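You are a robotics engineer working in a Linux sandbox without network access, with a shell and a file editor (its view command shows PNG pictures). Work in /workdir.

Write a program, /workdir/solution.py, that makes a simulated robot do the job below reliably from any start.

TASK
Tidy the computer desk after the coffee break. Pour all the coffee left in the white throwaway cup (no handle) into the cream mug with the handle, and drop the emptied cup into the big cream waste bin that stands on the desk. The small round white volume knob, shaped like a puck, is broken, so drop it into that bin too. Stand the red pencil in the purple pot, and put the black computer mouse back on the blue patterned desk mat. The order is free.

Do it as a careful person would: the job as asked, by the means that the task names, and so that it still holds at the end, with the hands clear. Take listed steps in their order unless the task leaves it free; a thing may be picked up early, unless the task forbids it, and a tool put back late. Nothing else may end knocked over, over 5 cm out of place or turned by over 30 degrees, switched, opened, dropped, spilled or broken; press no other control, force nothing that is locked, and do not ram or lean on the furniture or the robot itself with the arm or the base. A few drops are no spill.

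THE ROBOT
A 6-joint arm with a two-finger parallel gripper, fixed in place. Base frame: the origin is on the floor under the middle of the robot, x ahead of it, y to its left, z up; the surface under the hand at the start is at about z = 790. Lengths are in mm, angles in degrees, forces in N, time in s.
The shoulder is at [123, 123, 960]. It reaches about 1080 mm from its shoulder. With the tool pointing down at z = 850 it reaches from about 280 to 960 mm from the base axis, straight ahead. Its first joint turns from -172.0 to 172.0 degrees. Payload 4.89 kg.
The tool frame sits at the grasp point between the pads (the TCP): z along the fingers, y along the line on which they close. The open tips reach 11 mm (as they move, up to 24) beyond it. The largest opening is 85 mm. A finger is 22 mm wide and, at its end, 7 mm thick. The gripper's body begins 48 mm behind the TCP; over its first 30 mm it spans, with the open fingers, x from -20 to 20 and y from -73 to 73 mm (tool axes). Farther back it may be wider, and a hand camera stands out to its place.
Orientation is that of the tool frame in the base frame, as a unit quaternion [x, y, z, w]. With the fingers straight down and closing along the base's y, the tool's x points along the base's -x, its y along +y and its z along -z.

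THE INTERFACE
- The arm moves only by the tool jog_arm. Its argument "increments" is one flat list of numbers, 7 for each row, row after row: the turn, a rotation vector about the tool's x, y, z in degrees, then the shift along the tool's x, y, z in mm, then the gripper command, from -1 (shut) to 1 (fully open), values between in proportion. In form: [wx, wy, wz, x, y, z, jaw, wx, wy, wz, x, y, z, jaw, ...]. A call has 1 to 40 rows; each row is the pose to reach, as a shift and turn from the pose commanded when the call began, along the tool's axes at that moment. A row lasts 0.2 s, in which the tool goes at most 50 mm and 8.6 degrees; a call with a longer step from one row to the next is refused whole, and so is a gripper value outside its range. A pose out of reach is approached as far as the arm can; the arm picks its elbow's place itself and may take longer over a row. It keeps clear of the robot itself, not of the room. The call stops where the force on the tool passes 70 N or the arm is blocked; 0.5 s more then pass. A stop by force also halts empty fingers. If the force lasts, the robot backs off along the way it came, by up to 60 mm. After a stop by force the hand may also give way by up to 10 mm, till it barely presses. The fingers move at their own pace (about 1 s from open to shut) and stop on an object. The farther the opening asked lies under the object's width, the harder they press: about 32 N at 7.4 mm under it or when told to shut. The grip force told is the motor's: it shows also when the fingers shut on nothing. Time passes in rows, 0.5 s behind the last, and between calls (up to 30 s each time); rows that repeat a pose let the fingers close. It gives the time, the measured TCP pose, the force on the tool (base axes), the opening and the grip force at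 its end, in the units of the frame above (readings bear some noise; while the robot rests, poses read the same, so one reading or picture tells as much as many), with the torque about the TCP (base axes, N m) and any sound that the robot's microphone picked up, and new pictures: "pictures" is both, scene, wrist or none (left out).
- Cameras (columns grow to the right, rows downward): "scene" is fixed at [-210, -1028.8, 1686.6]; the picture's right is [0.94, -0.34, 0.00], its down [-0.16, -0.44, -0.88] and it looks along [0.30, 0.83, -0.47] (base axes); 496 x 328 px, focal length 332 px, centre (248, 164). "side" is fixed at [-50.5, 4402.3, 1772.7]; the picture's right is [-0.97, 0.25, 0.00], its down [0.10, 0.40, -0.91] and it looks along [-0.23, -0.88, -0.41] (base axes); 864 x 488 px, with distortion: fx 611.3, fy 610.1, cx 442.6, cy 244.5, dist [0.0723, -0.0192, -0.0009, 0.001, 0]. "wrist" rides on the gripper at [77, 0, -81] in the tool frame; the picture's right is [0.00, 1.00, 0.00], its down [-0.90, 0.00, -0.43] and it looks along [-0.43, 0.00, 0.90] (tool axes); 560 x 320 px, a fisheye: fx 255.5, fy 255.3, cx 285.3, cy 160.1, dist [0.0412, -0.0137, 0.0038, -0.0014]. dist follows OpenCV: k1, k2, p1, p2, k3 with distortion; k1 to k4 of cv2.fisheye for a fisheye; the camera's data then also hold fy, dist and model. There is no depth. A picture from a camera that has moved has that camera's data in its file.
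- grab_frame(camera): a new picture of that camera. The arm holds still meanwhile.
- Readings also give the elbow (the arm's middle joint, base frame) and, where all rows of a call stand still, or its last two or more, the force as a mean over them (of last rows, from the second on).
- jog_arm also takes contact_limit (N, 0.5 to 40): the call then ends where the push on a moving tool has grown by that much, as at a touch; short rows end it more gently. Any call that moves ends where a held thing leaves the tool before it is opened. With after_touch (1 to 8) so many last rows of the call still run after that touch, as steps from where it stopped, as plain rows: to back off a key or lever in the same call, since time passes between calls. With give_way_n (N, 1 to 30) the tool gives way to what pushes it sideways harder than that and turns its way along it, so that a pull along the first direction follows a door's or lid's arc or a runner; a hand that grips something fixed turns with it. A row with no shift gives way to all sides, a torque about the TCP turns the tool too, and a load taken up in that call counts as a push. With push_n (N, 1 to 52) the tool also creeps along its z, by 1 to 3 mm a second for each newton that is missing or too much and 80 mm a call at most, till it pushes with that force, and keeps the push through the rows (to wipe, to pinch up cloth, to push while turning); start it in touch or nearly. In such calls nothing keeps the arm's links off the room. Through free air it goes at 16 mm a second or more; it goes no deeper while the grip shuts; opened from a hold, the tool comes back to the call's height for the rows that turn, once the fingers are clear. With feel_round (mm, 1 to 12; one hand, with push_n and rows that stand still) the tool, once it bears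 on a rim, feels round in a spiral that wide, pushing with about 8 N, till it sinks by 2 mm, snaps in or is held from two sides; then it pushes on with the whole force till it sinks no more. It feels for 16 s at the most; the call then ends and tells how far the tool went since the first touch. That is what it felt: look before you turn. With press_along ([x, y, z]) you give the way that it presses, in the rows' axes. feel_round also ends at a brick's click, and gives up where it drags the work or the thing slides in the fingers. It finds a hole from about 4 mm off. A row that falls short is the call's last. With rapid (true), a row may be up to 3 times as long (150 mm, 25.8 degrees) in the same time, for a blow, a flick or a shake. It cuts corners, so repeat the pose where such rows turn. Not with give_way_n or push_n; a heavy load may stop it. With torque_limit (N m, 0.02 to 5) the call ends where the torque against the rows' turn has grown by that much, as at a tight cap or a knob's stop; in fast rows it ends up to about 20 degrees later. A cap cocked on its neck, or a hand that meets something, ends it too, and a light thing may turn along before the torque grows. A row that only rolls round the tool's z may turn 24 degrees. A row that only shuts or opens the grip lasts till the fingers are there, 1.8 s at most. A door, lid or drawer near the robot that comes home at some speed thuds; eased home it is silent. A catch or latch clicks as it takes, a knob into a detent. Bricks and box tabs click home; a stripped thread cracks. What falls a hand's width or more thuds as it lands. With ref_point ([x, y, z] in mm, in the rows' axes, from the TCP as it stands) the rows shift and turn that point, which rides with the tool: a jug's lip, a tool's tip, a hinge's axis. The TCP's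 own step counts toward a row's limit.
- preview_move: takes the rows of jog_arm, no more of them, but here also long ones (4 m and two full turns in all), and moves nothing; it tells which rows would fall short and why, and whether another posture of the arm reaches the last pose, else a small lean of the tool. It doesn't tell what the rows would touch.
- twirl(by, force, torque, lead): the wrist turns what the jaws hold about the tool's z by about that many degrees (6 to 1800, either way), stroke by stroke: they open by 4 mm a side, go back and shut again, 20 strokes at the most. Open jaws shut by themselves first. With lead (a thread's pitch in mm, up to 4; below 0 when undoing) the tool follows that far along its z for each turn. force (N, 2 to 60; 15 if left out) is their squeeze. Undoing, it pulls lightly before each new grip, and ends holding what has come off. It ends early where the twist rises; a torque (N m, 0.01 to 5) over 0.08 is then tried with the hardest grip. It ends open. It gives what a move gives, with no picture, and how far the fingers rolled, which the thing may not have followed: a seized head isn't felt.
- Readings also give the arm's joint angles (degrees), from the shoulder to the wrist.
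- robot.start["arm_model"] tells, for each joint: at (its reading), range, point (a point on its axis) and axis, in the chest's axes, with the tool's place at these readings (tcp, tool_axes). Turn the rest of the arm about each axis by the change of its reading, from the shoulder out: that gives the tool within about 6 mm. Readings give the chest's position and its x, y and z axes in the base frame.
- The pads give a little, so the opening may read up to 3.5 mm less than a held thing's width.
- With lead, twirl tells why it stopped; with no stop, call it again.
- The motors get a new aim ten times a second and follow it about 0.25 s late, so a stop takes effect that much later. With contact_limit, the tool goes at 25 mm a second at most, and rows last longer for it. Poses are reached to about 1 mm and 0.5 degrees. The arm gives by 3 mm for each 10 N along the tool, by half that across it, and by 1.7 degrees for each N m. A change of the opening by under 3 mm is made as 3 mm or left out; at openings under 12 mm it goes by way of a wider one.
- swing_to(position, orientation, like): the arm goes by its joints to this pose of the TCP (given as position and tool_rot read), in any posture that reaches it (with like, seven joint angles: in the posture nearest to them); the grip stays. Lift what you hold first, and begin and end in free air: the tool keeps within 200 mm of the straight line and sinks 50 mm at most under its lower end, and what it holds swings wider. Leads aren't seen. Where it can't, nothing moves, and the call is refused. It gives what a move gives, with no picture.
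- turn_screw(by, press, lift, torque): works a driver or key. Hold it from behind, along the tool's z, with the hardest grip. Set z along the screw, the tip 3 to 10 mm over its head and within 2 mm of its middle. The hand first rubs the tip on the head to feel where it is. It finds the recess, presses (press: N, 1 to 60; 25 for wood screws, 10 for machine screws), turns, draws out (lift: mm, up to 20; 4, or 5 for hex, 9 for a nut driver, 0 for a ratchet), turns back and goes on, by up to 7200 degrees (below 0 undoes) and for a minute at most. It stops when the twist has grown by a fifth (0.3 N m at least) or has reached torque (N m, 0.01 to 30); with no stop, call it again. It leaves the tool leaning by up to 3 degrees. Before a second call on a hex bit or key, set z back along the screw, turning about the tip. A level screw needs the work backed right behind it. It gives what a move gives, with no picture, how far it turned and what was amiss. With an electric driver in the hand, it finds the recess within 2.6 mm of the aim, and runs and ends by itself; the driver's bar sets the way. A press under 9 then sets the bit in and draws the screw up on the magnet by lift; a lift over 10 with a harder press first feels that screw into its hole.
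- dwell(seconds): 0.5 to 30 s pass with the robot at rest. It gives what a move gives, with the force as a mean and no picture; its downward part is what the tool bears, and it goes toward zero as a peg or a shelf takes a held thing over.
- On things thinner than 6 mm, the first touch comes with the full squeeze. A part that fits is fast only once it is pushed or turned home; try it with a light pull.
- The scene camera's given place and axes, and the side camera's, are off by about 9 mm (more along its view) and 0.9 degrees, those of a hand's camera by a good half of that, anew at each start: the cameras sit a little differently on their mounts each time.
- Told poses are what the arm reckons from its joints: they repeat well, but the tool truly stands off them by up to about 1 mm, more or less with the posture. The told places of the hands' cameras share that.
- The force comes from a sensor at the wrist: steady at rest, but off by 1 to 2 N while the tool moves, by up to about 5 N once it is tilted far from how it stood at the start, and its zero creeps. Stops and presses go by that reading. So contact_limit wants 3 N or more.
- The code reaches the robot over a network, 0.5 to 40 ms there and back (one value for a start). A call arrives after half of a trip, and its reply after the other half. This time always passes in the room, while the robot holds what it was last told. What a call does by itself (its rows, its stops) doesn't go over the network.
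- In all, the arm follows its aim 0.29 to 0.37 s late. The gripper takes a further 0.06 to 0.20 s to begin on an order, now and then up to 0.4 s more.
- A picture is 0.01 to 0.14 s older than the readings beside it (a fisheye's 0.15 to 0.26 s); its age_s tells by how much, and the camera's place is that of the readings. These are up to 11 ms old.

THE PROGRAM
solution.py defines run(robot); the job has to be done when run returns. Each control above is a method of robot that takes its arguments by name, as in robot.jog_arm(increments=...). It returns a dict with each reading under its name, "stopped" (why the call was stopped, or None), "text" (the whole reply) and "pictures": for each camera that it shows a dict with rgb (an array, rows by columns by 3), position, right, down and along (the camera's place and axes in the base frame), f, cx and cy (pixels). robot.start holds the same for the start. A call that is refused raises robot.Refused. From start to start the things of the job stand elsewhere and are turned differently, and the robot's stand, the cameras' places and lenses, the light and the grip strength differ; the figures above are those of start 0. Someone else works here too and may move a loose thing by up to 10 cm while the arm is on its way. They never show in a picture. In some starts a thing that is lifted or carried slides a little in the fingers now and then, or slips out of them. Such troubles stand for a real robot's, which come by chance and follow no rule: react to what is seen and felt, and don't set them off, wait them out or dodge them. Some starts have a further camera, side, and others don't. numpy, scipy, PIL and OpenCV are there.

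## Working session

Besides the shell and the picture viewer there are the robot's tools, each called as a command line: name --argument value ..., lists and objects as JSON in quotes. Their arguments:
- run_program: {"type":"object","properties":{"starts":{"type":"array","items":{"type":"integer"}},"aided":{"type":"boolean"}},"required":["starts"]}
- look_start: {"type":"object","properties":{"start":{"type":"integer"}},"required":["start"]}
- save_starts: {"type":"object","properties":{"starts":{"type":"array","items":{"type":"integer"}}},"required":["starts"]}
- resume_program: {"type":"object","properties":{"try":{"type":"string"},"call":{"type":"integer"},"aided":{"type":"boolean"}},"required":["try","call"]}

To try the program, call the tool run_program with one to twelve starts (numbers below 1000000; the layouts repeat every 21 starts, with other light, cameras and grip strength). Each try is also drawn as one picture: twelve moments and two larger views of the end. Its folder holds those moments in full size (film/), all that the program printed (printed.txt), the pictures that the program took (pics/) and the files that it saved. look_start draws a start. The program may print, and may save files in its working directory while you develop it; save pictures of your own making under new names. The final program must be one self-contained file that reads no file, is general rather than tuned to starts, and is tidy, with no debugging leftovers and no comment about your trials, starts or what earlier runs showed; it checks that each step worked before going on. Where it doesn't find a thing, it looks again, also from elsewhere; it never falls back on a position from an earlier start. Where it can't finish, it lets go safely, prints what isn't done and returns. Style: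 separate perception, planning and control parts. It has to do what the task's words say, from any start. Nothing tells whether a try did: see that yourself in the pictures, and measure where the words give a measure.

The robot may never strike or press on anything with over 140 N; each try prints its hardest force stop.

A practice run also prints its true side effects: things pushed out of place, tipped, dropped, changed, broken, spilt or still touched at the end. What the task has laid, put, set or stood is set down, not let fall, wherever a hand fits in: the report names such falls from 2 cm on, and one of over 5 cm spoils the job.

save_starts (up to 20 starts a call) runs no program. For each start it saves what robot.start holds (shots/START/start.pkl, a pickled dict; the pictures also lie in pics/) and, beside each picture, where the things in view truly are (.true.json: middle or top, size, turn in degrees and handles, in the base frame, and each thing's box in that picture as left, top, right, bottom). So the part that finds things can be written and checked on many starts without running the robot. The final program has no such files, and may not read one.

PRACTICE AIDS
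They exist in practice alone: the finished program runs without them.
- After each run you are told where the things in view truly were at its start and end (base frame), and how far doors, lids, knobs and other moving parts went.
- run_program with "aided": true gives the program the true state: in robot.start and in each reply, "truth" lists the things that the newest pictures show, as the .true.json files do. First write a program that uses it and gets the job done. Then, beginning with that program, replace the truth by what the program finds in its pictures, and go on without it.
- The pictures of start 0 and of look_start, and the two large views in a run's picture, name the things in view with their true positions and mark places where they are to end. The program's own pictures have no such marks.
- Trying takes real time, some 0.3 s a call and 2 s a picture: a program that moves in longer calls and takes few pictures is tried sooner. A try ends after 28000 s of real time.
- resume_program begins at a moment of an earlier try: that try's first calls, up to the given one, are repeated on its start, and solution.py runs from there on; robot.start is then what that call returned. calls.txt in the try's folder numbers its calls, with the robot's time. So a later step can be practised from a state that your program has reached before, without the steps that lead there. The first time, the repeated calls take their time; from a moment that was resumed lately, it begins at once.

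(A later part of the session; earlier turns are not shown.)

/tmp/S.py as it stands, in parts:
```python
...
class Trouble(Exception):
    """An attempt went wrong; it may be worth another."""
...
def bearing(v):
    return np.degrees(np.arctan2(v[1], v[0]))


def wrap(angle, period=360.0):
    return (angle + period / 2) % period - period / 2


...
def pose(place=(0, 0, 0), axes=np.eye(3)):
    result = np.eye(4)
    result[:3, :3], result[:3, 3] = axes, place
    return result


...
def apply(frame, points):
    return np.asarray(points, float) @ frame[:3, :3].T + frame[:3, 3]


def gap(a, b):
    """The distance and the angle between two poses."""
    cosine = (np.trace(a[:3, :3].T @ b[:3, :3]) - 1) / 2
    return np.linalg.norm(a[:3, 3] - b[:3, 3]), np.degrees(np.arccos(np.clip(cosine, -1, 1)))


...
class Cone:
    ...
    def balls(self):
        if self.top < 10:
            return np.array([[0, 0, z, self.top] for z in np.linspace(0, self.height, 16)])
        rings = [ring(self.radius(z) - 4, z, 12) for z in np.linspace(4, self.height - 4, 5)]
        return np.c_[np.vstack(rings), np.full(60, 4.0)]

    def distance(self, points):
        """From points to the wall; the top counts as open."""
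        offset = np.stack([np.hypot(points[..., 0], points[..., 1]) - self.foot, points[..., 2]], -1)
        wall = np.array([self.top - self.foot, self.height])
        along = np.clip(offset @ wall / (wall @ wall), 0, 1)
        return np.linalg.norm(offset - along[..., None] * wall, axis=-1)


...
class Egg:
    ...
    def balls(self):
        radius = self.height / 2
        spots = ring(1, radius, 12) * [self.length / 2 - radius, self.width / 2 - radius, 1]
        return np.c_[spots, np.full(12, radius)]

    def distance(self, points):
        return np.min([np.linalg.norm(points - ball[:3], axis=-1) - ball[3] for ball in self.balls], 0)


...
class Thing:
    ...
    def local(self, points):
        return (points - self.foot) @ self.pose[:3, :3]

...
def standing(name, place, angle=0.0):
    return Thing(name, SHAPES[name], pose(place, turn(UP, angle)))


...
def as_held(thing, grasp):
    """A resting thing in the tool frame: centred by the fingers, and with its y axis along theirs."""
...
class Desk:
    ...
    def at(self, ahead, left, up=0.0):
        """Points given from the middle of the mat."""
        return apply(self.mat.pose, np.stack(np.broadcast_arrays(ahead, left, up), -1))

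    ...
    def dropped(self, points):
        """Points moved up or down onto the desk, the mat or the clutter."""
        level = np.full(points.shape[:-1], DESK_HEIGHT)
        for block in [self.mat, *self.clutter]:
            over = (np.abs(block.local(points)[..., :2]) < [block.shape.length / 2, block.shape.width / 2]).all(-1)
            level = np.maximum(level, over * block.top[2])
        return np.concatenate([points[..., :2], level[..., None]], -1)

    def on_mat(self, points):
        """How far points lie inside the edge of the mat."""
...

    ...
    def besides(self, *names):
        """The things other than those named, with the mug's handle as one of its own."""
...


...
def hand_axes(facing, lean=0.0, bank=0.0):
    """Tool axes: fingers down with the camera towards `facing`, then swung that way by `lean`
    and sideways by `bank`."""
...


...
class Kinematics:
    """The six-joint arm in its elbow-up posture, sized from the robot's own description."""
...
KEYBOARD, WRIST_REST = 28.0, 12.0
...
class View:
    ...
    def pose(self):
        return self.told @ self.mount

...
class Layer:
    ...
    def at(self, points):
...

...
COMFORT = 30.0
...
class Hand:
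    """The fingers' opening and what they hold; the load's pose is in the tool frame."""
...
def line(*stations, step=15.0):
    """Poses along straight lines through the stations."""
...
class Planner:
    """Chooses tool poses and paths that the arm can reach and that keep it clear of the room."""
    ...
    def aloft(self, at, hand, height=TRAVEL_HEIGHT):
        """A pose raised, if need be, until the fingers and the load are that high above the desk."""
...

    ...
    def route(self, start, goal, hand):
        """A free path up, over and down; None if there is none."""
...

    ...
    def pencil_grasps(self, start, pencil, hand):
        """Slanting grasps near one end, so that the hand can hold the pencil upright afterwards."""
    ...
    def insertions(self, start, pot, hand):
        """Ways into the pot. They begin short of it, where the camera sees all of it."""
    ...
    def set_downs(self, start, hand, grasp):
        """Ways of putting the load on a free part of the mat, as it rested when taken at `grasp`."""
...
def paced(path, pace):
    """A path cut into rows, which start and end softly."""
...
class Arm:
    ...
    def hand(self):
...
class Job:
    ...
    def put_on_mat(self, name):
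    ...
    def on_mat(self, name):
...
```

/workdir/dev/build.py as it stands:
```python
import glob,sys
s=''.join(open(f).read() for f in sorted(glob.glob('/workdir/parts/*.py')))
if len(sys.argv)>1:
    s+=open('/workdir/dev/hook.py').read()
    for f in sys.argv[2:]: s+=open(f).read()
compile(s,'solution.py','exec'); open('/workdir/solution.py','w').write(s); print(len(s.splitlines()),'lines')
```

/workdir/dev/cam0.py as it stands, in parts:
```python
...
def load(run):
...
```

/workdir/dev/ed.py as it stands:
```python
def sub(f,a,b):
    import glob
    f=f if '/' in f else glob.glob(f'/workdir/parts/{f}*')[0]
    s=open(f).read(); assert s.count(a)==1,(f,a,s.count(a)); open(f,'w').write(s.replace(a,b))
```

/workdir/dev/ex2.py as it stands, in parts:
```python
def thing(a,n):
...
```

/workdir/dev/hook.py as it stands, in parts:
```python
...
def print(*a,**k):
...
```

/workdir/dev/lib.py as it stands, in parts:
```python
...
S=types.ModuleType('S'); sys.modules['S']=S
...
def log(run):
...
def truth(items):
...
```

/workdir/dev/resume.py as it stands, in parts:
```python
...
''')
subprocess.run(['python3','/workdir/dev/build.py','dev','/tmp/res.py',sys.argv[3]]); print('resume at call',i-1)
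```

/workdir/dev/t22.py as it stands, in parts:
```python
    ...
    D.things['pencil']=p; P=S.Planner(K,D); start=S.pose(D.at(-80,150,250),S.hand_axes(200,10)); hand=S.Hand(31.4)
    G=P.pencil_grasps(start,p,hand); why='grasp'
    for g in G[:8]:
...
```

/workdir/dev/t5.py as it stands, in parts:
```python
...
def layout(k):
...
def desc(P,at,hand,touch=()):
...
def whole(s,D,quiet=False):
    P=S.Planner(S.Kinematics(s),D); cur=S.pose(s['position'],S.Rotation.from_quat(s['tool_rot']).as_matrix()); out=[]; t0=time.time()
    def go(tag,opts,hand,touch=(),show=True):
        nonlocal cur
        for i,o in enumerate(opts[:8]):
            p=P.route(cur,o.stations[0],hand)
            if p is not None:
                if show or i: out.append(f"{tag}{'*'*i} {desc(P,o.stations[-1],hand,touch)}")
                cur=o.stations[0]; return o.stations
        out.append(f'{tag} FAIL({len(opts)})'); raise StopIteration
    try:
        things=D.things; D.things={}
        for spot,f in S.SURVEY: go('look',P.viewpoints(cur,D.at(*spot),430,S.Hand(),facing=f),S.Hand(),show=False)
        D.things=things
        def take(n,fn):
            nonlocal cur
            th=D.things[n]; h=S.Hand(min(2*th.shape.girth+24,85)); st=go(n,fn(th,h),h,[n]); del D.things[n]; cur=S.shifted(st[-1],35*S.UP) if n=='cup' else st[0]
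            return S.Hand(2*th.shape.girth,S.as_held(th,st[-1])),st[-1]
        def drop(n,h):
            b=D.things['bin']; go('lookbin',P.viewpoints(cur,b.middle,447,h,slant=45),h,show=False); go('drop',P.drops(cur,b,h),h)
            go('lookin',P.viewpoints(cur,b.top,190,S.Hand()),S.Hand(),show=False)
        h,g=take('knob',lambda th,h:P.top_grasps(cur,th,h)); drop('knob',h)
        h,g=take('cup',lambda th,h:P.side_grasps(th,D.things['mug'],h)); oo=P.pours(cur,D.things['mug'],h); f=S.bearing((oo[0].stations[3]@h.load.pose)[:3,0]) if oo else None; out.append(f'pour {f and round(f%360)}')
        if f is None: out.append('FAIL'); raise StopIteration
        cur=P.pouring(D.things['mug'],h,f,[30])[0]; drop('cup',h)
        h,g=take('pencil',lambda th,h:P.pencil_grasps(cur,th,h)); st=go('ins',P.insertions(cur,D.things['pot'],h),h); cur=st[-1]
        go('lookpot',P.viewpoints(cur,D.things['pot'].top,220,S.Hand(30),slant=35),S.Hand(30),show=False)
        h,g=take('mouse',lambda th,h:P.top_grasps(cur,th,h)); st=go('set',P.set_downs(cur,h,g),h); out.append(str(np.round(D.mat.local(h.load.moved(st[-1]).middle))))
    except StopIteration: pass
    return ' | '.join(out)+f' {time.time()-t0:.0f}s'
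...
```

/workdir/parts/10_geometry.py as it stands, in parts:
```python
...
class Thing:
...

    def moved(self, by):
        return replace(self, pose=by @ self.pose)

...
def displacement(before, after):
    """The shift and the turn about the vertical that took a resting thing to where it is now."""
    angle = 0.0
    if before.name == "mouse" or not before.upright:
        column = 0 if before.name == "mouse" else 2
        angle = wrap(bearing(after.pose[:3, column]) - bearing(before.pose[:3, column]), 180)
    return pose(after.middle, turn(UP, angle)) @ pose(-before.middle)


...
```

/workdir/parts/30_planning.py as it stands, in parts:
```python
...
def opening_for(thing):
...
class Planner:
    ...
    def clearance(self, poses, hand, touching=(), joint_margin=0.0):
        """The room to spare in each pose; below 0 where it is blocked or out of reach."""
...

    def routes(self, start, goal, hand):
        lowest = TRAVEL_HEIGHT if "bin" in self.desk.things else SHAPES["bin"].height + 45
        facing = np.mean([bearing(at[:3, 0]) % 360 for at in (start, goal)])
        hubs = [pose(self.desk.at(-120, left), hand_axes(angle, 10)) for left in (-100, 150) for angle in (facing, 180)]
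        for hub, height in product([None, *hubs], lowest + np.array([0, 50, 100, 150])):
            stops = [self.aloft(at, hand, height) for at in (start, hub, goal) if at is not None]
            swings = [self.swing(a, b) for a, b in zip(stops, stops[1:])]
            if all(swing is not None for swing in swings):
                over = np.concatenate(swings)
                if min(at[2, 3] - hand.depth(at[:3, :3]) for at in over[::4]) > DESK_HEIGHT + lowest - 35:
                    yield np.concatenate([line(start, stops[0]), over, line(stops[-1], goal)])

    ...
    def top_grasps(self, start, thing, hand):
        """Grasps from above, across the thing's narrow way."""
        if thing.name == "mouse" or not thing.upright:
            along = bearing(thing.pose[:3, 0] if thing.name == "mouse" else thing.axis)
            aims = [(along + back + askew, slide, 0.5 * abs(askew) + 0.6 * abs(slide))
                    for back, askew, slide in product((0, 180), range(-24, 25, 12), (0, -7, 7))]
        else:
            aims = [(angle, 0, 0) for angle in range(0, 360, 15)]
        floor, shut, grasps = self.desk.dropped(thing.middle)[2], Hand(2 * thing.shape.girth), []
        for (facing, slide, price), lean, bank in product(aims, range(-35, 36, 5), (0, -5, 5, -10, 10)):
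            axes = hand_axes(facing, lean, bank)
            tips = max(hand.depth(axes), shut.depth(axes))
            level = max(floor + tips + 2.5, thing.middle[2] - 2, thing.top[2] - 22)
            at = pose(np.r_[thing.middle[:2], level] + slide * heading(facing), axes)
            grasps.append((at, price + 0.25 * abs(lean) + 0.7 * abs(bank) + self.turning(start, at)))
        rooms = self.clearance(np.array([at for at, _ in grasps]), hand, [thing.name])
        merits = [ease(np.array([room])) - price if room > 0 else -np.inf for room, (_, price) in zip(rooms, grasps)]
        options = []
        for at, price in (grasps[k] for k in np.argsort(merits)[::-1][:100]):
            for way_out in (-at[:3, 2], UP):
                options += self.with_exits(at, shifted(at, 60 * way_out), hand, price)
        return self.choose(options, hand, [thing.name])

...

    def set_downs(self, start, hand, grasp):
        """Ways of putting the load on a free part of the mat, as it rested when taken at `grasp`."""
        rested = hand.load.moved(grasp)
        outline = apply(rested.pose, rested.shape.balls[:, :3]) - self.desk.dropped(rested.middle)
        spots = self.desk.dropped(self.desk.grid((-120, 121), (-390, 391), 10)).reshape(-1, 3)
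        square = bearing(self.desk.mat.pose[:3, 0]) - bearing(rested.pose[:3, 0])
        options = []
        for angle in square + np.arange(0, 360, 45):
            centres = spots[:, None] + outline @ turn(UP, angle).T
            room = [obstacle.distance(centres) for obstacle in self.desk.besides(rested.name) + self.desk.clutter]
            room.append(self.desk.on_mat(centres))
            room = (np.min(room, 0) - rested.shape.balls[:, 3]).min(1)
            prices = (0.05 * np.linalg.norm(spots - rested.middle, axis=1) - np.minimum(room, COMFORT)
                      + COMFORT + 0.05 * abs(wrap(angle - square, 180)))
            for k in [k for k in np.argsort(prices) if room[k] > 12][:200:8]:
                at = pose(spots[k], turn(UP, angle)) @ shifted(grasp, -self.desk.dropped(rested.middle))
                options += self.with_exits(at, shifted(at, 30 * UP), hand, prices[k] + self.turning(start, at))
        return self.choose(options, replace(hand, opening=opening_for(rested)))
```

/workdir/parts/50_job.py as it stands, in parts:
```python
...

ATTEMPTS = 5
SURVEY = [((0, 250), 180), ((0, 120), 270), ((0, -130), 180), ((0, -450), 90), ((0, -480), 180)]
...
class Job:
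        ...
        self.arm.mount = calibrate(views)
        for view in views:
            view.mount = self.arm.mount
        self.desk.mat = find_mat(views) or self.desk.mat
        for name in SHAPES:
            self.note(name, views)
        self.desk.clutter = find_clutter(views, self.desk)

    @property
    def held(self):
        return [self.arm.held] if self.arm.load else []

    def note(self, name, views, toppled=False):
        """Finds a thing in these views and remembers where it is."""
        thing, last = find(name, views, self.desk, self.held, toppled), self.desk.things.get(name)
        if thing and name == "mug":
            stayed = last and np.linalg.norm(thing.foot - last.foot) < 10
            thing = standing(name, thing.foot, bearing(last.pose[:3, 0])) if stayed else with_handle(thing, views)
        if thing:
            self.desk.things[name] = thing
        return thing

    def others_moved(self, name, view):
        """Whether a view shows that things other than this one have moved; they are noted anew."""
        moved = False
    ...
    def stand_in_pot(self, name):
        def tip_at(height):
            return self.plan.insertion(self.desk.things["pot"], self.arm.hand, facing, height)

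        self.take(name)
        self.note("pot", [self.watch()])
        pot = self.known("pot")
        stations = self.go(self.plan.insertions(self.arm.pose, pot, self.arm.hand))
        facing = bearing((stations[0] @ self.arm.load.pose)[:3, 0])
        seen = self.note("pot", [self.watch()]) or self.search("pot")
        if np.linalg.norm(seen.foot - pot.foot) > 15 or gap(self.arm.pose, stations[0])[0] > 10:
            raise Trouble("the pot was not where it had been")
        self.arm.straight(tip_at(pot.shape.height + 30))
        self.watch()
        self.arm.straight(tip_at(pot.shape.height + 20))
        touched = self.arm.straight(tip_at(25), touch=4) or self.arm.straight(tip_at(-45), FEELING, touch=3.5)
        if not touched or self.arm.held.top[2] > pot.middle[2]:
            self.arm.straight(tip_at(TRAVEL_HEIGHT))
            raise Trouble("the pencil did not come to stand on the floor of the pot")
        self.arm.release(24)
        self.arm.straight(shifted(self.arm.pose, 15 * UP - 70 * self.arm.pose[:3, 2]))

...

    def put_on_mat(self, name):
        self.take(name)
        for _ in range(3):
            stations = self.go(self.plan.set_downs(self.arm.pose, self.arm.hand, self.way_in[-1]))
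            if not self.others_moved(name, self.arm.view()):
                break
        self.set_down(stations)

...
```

```bash
cd /workdir/dev; cat > /tmp/e.py <<'E'
import sys; sys.path.insert(0,'/workdir/dev')
from ed import sub
sub('10','''    def moved(self, by):
''','''    @property
    def course(self):
        """The bearing of its long way; None for a round thing that stands."""
        if self.name == "mouse":
            return bearing(self.pose[:3, 0])
        return None if self.upright else bearing(self.axis)

    def moved(self, by):
''')
sub('10','''    angle = 0.0
    if before.name == "mouse" or not before.upright:
        column = 0 if before.name == "mouse" else 2
        angle = wrap(bearing(after.pose[:3, column]) - bearing(before.pose[:3, column]), 180)
''','''    angle = 0.0 if None in (before.course, after.course) else wrap(after.course - before.course, 180)
''')
sub('30','''        if thing.name == "mouse" or not thing.upright:
            along = bearing(thing.pose[:3, 0] if thing.name == "mouse" else thing.axis)
            aims = [(along + back + askew, slide, 0.5 * abs(askew) + 0.6 * abs(slide))
                    for back, askew, slide in product((0, 180), range(-24, 25, 12), (0, -7, 7))]
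        else:
            aims = [(angle, 0, 0) for angle in range(0, 360, 15)]
''','''        if thing.course is None:
            aims = [(angle, 0, 0) for angle in range(0, 360, 15)]
        else:
            aims = [(thing.course + back + askew, slide, 0.5 * abs(askew) + 0.6 * abs(slide))
                    for back, askew, slide in product((0, 180), range(-24, 25, 12), (0, -7, 7))]
''')
sub('30','''    def set_downs(self, start, hand, grasp):
        """Ways of putting the load on a free part of the mat, as it rested when taken at `grasp`."""
''','''    def set_downs(self, start, hand, grasp, wanted):
        """Ways of putting the load on the mat as it rested when taken at `grasp`, if possible with
        the `wanted` room round it."""
''')
sub('30','''bearing(self.desk.mat.pose[:3, 0]) - bearing(rested.pose[:3, 0])''','''bearing(self.desk.mat.pose[:3, 0]) - (rested.course or 0)''')
sub('30','''            prices = (0.05 * np.linalg.norm(spots - rested.middle, axis=1) - np.minimum(room, COMFORT)
                      + COMFORT + 0.05 * abs(wrap(angle - square, 180)))
''','''            effort = np.linalg.norm(spots - rested.middle, axis=1) + abs(wrap(angle - square, 180))
            prices = 0.05 * effort + np.maximum(wanted - room, 0)
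''')
sub('50','''    def put_on_mat(self, name):
        self.take(name)
        for _ in range(3):
            stations = self.go(self.plan.set_downs(self.arm.pose, self.arm.hand, self.way_in[-1]))
''','''    def put_on_mat(self, name, room=COMFORT):
        self.take(name)
        for _ in range(3):
            stations = self.go(self.plan.set_downs(self.arm.pose, self.arm.hand, self.way_in[-1], room))
''')
sub('50','''        stations = self.go(self.plan.insertions(self.arm.pose, pot, self.arm.hand))
''','''        options = self.plan.insertions(self.arm.pose, pot, self.arm.hand)
        if not options:
            self.put_on_mat(name, room=70)
            raise Trouble("the pencil has to be taken another way")
        stations = self.go(options)
''')
sub('50','ATTEMPTS = 5','ATTEMPTS = 6')
s=open('t22.py').read()
s=s[:s.index("    G=P.pencil")]+'''    for rnd in range(3):
        G=P.pencil_grasps(start,p,hand); why='grasp'
        for g in G[:8]:
            why='route'
            if P.route(start,g.stations[0],hand) is None: continue
            h=S.Hand(7.4,S.as_held(p,g.stations[-1])); I=P.insertions(g.stations[0],D.things['pot'],h); why='insert route' if I else 'insert'
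            if any(P.route(g.stations[0],i.stations[0],h) is not None for i in I[:8]): why=None
            break
        if why: bad+=1; print(k,rnd,why,G and t5.desc(P,g.stations[-1],hand,["pencil"]),D.mat.local(p.middle).round()[:2],round(S.bearing(p.axis)),flush=True)
        if why!='insert': break
        del D.things['pencil']
        o=[o for o in P.set_downs(g.stations[0],h,g.stations[-1],70)[:8] if P.route(g.stations[0],o.stations[0],h) is not None]
        if not o: print('no set down'); break
        p=h.load.moved(o[0].stations[-1]); D.things['pencil']=p; start=o[0].stations[0]; print('   ->',D.mat.local(p.middle).round(),round(p.course))
print(bad,'bad',round(time.time()-t0))
'''
open('t22.py','w').write(s)
sub('/workdir/dev/t5.py','P.set_downs(cur,h,g)','P.set_downs(cur,h,g,30)')
E
python3 /tmp/e.py; (python3 t22.py 1 250 > /tmp/o1 &  python3 t22.py 2 250 > /tmp/o2; wait); cat /tmp/o1 /tmp/o2
```

```text
2 0 insert f185 l0 b0 c7 [117. 194.] 19
   -> [-10. 280.   7.] -135
18 0 insert f268 l0 b0 c35 [-16.  19.] 88
   -> [-10. 280.   7.] -135
9 0 insert f168 l0 b0 c10 [120. 217.] -12
   -> [-10. 280.   7.] -135
4 0 insert f7 l0 b0 c12 [128. 280.] 21
   -> [-10. 280.   7.] -135
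7 0 insert f171 l0 b0 c4 [122. 165.] 171
   -> [-10. 280.   7.] -135
5 bad 85
8 0 insert f214 l0 b0 c10 [110. 259.] 34
   -> [-10. 280.   7.] -135
5 0 insert f267 l0 b0 c18 [ 91. 278.] 87
   -> [-10. 280.   7.] -135
17 0 insert f274 l0 b0 c17 [100. 293.] 94
   -> [-10. 280.   7.] -135
7 0 insert f67 l0 b0 c32 [ 60. 322.] -113
   -> [-10. 280.   7.] -135
18 0 insert f246 l0 b0 c34 [ 14. 310.] -114
   -> [-10. 280.   7.] -135
5 bad 85
```

```bash
cd /workdir/dev; cat > t23.py <<'E'
from lib import *
import t5
import matplotlib
E
cat > t23.py <<'E'
from lib import *
import t5
img=np.full((700,1500,3),255,np.uint8)
def px(D,p):
    l=D.mat.local(p); return (int(600-l[1]),int(350-l[0]))
R=S.Planner.route; paths=[]
def route(self,a,b,h):
    p=R(self,a,b,h)
    if p is not None and h.load:
        pts=[S.apply(q,h.load.middle) for q in p]
        col={'knob':(255,0,0),'cup':(0,160,0),'pencil':(200,0,200),'mouse':(0,0,255)}[h.load.name]
        cv2.polylines(img,[np.array([px(self.desk,q) for q in pts])],False,col,1)
        print('   ',h.load.name,'rows',len(S.paced(p,S.LADEN)),'height',round(pts[0][2]-790),round(max(q[2] for q in pts)-790),round(pts[-1][2]-790))
    return p
S.Planner.route=route
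for k in (0,1,2,7,9,18):
    s,D=t5.layout(k); c=px(D,D.things['bin'].foot); cv2.circle(img,c,100,(150,150,150))
    for n in ('mug','pot','cup'): cv2.circle(img,px(D,D.things[n].foot),int(D.things[n].shape.top),(0,0,0))
    print(k,t5.whole(s,D))
cv2.rectangle(img,(180,200),(1020,500),(0,0,0)); cv2.line(img,(0,545),(1500,545),(0,0,0)); cv2.rectangle(img,(470,200),(920,290),(100,100,100))
cv2.imwrite('/workdir/view/a.png',img[...,::-1])
E
python3 t23.py
```

```text
    knob rows 34 height 196 316 316
    knob rows 13 height 316 316 298
    cup rows 20 height 140 311 311
    cup rows 14 height 311 327 327
    pencil rows 30 height 191 281 245
    mouse rows 10 height 200 211 209
0 knob f300 l0 b0 c40 | drop f240 l15 b0 c49 | cup f295 l62 b0 c33 | pour 275 | drop f240 l15 b0 c42 | pencil f273 l50 b0 c41 | ins f270 l-40 b0 c21 | mouse f160 l0 b0 c26 | set f183 l0 b0 c31 | [ -10. -360.   22.] 5s
    knob rows 32 height 196 316 316
    knob rows 13 height 316 316 298
    cup rows 18 height 140 311 311
    cup rows 14 height 311 327 327
    pencil rows 30 height 191 281 245
    mouse rows 9 height 200 214 209
1 knob f285 l0 b0 c38 | drop f255 l15 b0 c49 | cup f285 l62 b0 c25 | pour 265 | drop f255 l15 b0 c42 | pencil f270 l50 b0 c41 | ins f270 l-40 b0 c21 | mouse f170 l-10 b0 c28 | set f180 l-10 b0 c31 | [ -10. -360.   22.] 5s
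    knob rows 27 height 196 316 316
    knob rows 13 height 316 316 298
    cup rows 14 height 140 311 311
    cup rows 14 height 311 327 327
    pencil rows 26 height 191 331 245
    mouse rows 33 height 201 213 209
2 knob f285 l0 b0 c38 | drop f225 l15 b0 c49 | cup f290 l62 b0 c31 | pour 270 | drop f210 l15 b0 c42 | pencil f270 l50 b0 c41 | ins f260 l-40 b0 c21 | mouse f158 l30 b0 c3 | set f0 l30 b0 c31 | [ -10. -360.   22.] 6s
    knob rows 33 height 196 316 316
    knob rows 14 height 316 316 298
    cup rows 19 height 140 311 311
    cup rows 14 height 311 327 327
    pencil rows 26 height 191 331 245
    mouse rows 16 height 200 210 209
7 knob f285 l0 b0 c38 | drop f255 l15 b0 c49 | cup f290 l62 b0 c31 | pour 270 | drop f255 l15 b0 c42 | pencil f270 l50 b0 c41 | ins f260 l-40 b0 c21 | mouse f72 l0 b0 c46 | set f360 l0 b0 c31 | [ -10. -360.   22.] 5s
    knob rows 34 height 196 316 316
    knob rows 13 height 316 316 298
    cup rows 20 height 140 311 311
    cup rows 14 height 311 327 327
    pencil rows 30 height 191 281 245
    mouse rows 16 height 200 209 209
9 knob f285 l0 b0 c38 | drop f270 l15 b0 c49 | cup f285 l62 b0 c25 | pour 265 | drop f270 l15 b0 c42 | pencil f270 l50 b0 c41 | ins f270 l-40 b0 c21 | mouse f253 l5 b0 c42 | set f180 l5 b0 c28 | [ -20. -360.   22.] 5s
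    knob rows 34 height 196 316 316
    knob rows 13 height 316 316 298
    cup rows 20 height 140 311 311
    cup rows 14 height 311 327 327
    pencil rows 26 height 191 331 245
    mouse rows 22 height 200 210 209
18 knob f285 l0 b0 c38 | drop f255 l15 b0 c49 | cup f290 l62 b0 c31 | pour 270 | drop f255 l15 b0 c42 | pencil f270 l40 b0 c52 | ins f260 l-50 b0 c21 | mouse f285 l0 b0 c39 | set f180 l0 b0 c28 | [ -20. -360.   22.] 5s
```

View /workdir/view/a.png

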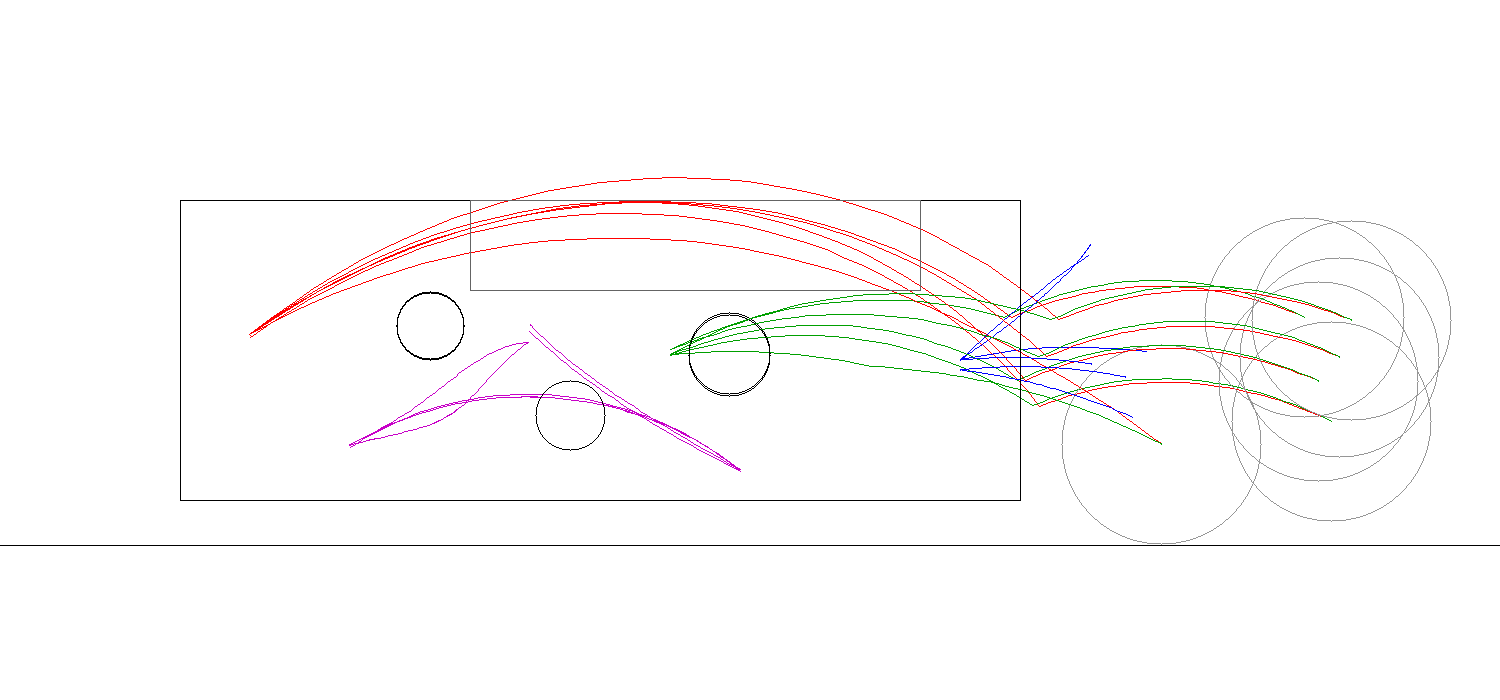

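```bash
cd /workdir/dev; cat > t24.py <<'E'
from lib import *
for f in sorted(glob.glob('/workdir/runs/01[5-9]*/log.pkl')+glob.glob('/workdir/runs/0[2-9]*/log.pkl')):
    if len(sys.argv)>1 and f.split('/')[-2]<sys.argv[1]: continue
    L=pickle.load(open(f,'rb')); mat=[l['dev']['mat'] for l in L if 'dev' in l][-1]; inv=np.linalg.inv(mat); w=0
    for i,l in enumerate(L):
        if 'dev' in l or 'width' not in l: continue
        if 'left the tool' in (l.get('stopped') or ''):
            n={0:'pencil',1:'knob',2:'mouse/cup'}[int(np.digitize(w,[20,52]))]
            T=[truth(m.get('truth',[])) for m in L[i:i+12] if 'dev' in m]; T=[t[n.split('/')[0]] for t in T if n.split('/')[0] in t]
            p=S.apply(inv,l['position'])
            print(f.split('/')[-2],n,'at',p.round(),'landed',T and ((S.apply(inv,T[0]['c'])-p)[:2].round(),T[0]['tilt']))
        w=l['width']
E
python3 t24.py
```

```text
016_start13 knob at [ 15. 350. 207.] landed (array([-2.,  0.]), 0)
016_start13 pencil at [-96. 281. 139.] landed (array([  1., -29.]), 0)
016_start13 pencil at [-89. 226. 265.] landed (array([ -9., -43.]), 72)
016_start14 knob at [ 14. 277. 208.] landed (array([-1., -1.]), 0)
016_start14 knob at [ 23. 262. 262.] landed (array([-8., 14.]), 0)
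017_start0 pencil at [-96. 315.  72.] landed (array([  2., -61.]), 0)
017_start15 pencil at [-97. 317. 208.] landed (array([ -1., -32.]), 36)
017_start17 knob at [  13. -551.  311.] landed (array([-13.,  89.]), 0)
017_start17 mouse/cup at [  92. -487.   70.] landed (array([ 9., -1.]), 0)
018_start0 pencil at [-33. 211. 300.] landed (array([-41., -14.]), 54)
018_start0 mouse/cup at [ -10. -360.  212.] landed (array([ -5., -10.]), 0)
018_start0 mouse/cup at [ -16. -370.   82.] landed (array([-0., -1.]), 0)
018_start22 mouse/cup at [ -20. -378.  211.] landed (array([ 12., -43.]), 4)
018_start23 knob at [ -21. -453.  306.] landed (array([ -4., -19.]), 0)
018_start23 pencil at [-96. 313.  72.] landed (array([  1., -62.]), 0)
019_start25 pencil at [-95. 314. 200.] landed (array([  1., -46.]), 18)
019_start25 pencil at [ 24.  47. 313.] landed (array([19., 84.]), 126)
019_start29 knob at [ 88. 204. 234.] landed (array([-18.,  53.]), 0)
019_start29 mouse/cup at [ -11. -360.   75.] landed (array([26., 12.]), 0)
```

```bash
cd /workdir/dev; cat > /tmp/e.py <<'E'
import sys; sys.path.insert(0,'/workdir/dev')
from ed import sub
sub('30','''    def routes(self, start, goal, hand):
''','''    def open_track(self, first, last):
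        """Points from one place along the mat to another that keep away from things and from its
        edges, so that a load that slips on the way can be picked up again."""
        lefts = self.desk.mat.local(np.array([first, last]))[:, 1]
        spots = self.desk.at(np.arange(-120, 121, 20), np.linspace(*lefts, int(np.ptp(lefts) / 30))[:, None], 20)
        room = [obstacle.distance(spots) for obstacle in self.desk.besides() + self.desk.clutter
                if obstacle.shape.height > WRIST_REST]
        risks = np.maximum(70 - np.min(room + [self.desk.on_mat(spots)], 0), 0) ** 2
        totals, tracks = 50 * np.linalg.norm(spots[0] - first, axis=1), [[]] * spots.shape[1]
        steps = 150 * np.abs(np.subtract.outer(*[np.arange(len(totals))] * 2)) ** 3
        for row, risk in zip(spots[1:-3], risks[1:]):
            before = np.argmin(totals + steps, axis=1)
            totals = (totals + steps).min(1) + risk
            tracks = [tracks[k] + [spot] for k, spot in zip(before, row)]
        return tracks[np.argmin(totals)]

    def routes(self, start, goal, hand):
        if hand.load and gap(start, goal)[0] > 500:
            track = self.open_track(start[:3, 3], goal[:3, 3])
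            yield line(start, *(self.aloft(pose(spot, start[:3, :3]), hand, 140) for spot in track), goal)
        if hand.load:
            yield line(start, self.aloft(start, hand), self.aloft(goal, hand), goal)
''')
E
python3 /tmp/e.py; python3 t23.py | grep -v "|"
```

```text
    knob rows 41 height 196 316 316
    knob rows 13 height 316 316 298
    cup rows 19 height 140 311 311
    cup rows 13 height 311 327 327
    pencil rows 20 height 191 281 245
    mouse rows 9 height 200 209 209
    knob rows 39 height 196 316 316
    knob rows 13 height 316 316 298
    cup rows 18 height 140 311 311
    cup rows 13 height 311 327 327
    pencil rows 20 height 191 281 245
    mouse rows 9 height 200 209 209
    knob rows 38 height 196 316 316
    knob rows 13 height 316 316 298
    cup rows 13 height 140 311 311
    cup rows 13 height 311 327 327
    pencil rows 20 height 191 281 245
    mouse rows 32 height 201 209 209
    knob rows 40 height 196 316 316
    knob rows 13 height 316 316 298
    cup rows 19 height 140 311 311
    cup rows 13 height 311 327 327
    pencil rows 20 height 191 281 245
    mouse rows 16 height 200 209 209
    knob rows 41 height 196 316 316
    knob rows 13 height 316 316 298
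    cup rows 19 height 140 311 311
    cup rows 13 height 311 327 327
    pencil rows 20 height 191 281 245
    mouse rows 16 height 200 209 209
    knob rows 41 height 196 316 316
    knob rows 13 height 316 316 298
    cup rows 20 height 140 311 311
    cup rows 13 height 311 327 327
    pencil rows 20 height 191 281 245
    mouse rows 22 height 200 209 209
```

View /workdir/view/a.png

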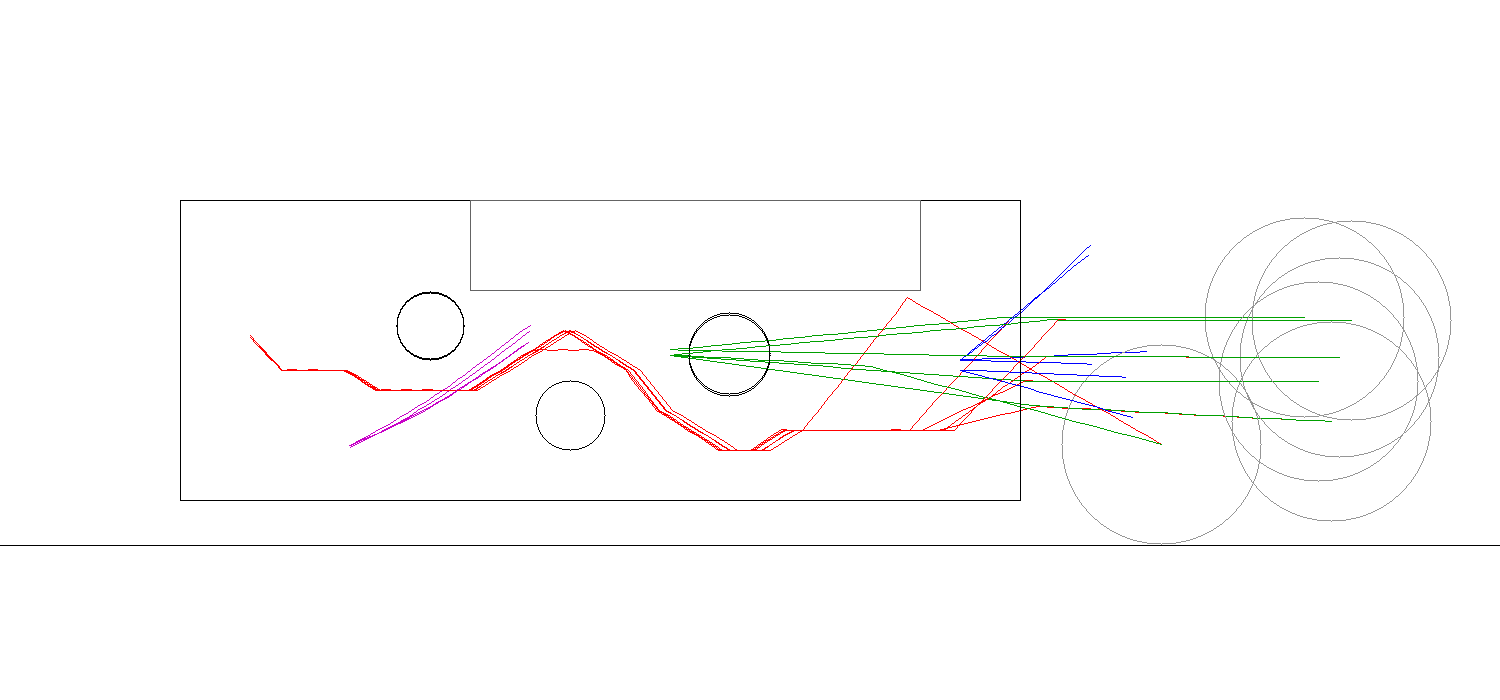

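```bash
cd /workdir/dev; grep -n "def open_track" -A24 ../parts/30_planning.py; cat > /tmp/e.py <<'E'
import sys,re; sys.path.insert(0,'/workdir/dev')
f='/workdir/parts/30_planning.py'; s=open(f).read()
a=s.index('    def open_track'); b=s.index('    def routes')
s=s[:a]+'''    def open_track(self, first, last):
        """Points from one place along the mat most of the way to another. They keep away from things
        and from its edges, so that a load that slips on the way can be picked up again."""
        lefts = self.desk.mat.local(np.array([first, last]))[:, 1]
        rows = self.desk.at(np.arange(-120, 121, 20), np.arange(*lefts, 30 * np.sign(lefts[1] - lefts[0]))[:, None], 45)
        room = [obstacle.distance(rows) for obstacle in self.desk.besides() + self.desk.clutter]
        risks = np.maximum(70 - np.min([*room, self.desk.on_mat(rows)], 0), 0) ** 2
        swerves = 0.02 * np.linalg.norm(rows[0][:, None] - rows[0], axis=-1) ** 3
        totals, tracks = 50 * np.linalg.norm((rows[0] - first)[:, :2], axis=1), [[] for _ in rows[0]]
        for row, risk in zip(rows[1:-3], risks[1:]):
            tracks = [tracks[k] + [spot] for k, spot in zip((totals + swerves).argmin(1), row)]
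            totals = (totals + swerves).min(1) + risk
        return tracks[np.argmin(totals)]

'''+s[b:]
s=s.replace("if hand.load and gap(start, goal)[0] > 500:","if hand.load and abs(start[1, 3] - goal[1, 3]) > 450:")
open(f,'w').write(s)
E
python3 /tmp/e.py; python3 t23.py | grep -c FAIL; cat > t25.py <<'E'
from lib import *
import t5
rng=np.random.default_rng(int(sys.argv[1])); bad=0; t0=time.time(); C=[]
for it in range(int(sys.argv[2])):
    k=int(rng.integers(21)); s,D=t5.layout(k); K=S.Kinematics(s); kn=D.things.pop('knob'); P=S.Planner(K,D)
    tr=P.open_track(kn.middle,D.at(0,-430))
    for _ in range(500):
        c=tr[rng.integers(len(tr))]+rng.normal(0,18,3)
        p=S.standing('knob',D.dropped(c)); b=S.apply(p.pose,p.shape.balls[:,:3])
        if min((o.distance(b)-4).min() for o in D.besides()+D.clutter)>-.5: break
    D.things['knob']=p; start=S.pose(D.at(-80,D.mat.local(c)[1],250),S.hand_axes(250,10)); hand=S.Hand(S.opening_for(p))
    G=[g for g in P.top_grasps(start,p,hand)[:8] if P.route(start,g.stations[0],hand) is not None]
    if not G: bad+=1; print(k,D.mat.local(p.middle).round(),flush=True)
    else: C.append(P.clearance(G[0].stations[-1][None],hand,['knob'])[0])
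print(bad,'bad',np.percentile(C,[0,10,50]).round(),round(time.time()-t0))
E
(timeout 400 python3 t25.py 1 60 > /tmp/o1 & timeout 400 python3 t25.py 2 60 > /tmp/o2; wait); cat /tmp/o1 /tmp/o2
```

```text
132:    def open_track(self, first, last):
133-        """Points from one place along the mat to another that keep away from things and from its
134-        edges, so that a load that slips on the way can be picked up again."""
135-        lefts = self.desk.mat.local(np.array([first, last]))[:, 1]
136-        spots = self.desk.at(np.arange(-120, 121, 20), np.linspace(*lefts, int(np.ptp(lefts) / 30))[:, None], 20)
137-        room = [obstacle.distance(spots) for obstacle in self.desk.besides() + self.desk.clutter
138-                if obstacle.shape.height > WRIST_REST]
139-        risks = np.maximum(70 - np.min(room + [self.desk.on_mat(spots)], 0), 0) ** 2
140-        totals, tracks = 50 * np.linalg.norm(spots[0] - first, axis=1), [[]] * spots.shape[1]
141-        steps = 150 * np.abs(np.subtract.outer(*[np.arange(len(totals))] * 2)) ** 3
142-        for row, risk in zip(spots[1:-3], risks[1:]):
143-            before = np.argmin(totals + steps, axis=1)
144-            totals = (totals + steps).min(1) + risk
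145-            tracks = [tracks[k] + [spot] for k, spot in zip(before, row)]
146-        return tracks[np.argmin(totals)]
147-
148-    def routes(self, start, goal, hand):
149-        if hand.load and gap(start, goal)[0] > 500:
150-            track = self.open_track(start[:3, 3], goal[:3, 3])
151-            yield line(start, *(self.aloft(pose(spot, start[:3, :3]), hand, 140) for spot in track), goal)
152-        if hand.load:
153-            yield line(start, self.aloft(start, hand), self.aloft(goal, hand), goal)
154-        lowest = TRAVEL_HEIGHT if "bin" in self.desk.things else SHAPES["bin"].height + 45
155-        facing = np.mean([bearing(at[:3, 0]) % 360 for at in (start, goal)])
156-        hubs = [pose(self.desk.at(-120, left), hand_axes(angle, 10)) for left in (-100, 150) for angle in (facing, 180)]
0
0 bad [ 2.  7. 17.] 147
0 bad [ 7. 12. 22.] 127
```

View /workdir/view/a.png

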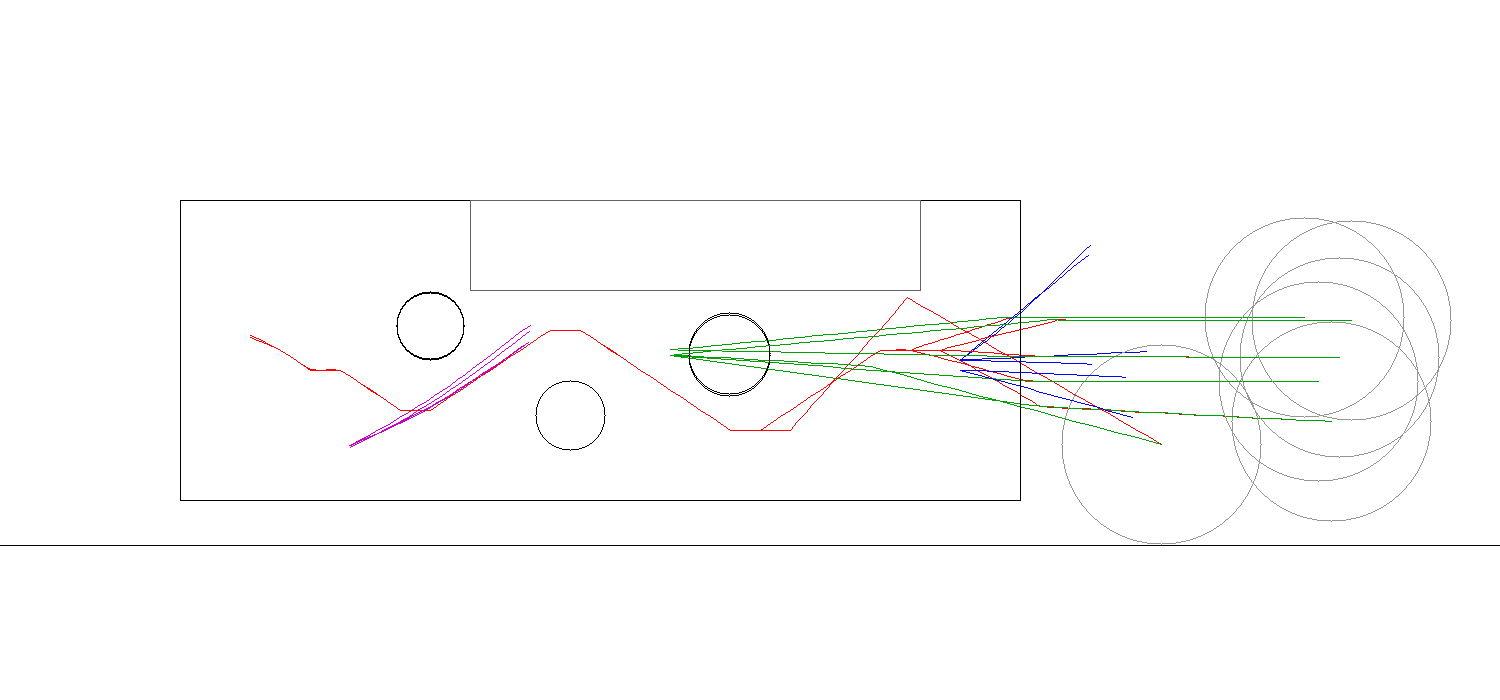

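```bash
cd /workdir/dev; sed -i 's/\[:, None\], 45)/[:, None], 57)/' ../parts/30_planning.py; python3 - <<'E'
from lib import *
import t5
s,D=t5.layout(1); kn=D.things.pop('knob'); P=S.Planner(S.Kinematics(s),D)
tr=np.array(P.open_track(kn.middle,D.at(0,-430))); print(D.mat.local(tr)[:,0].round()); print([round(min(o.distance(p) for o in D.besides())) for p in tr])
E
cd ..; python3 dev/build.py dev
```

```text
[   0.  -20.  -40.  -40.  -60.  -60.  -60.  -40.    0.   20.   20.    0.
  -20.  -60.  -80. -100. -100.  -80.  -60.  -40.  -20.  -20.]
[104, 87, 71, 58, 58, 54, 59, 50, 49, 54, 52, 43, 50, 41, 41, 55, 60, 57, 49, 51, 73, 103]
1722 lines
```

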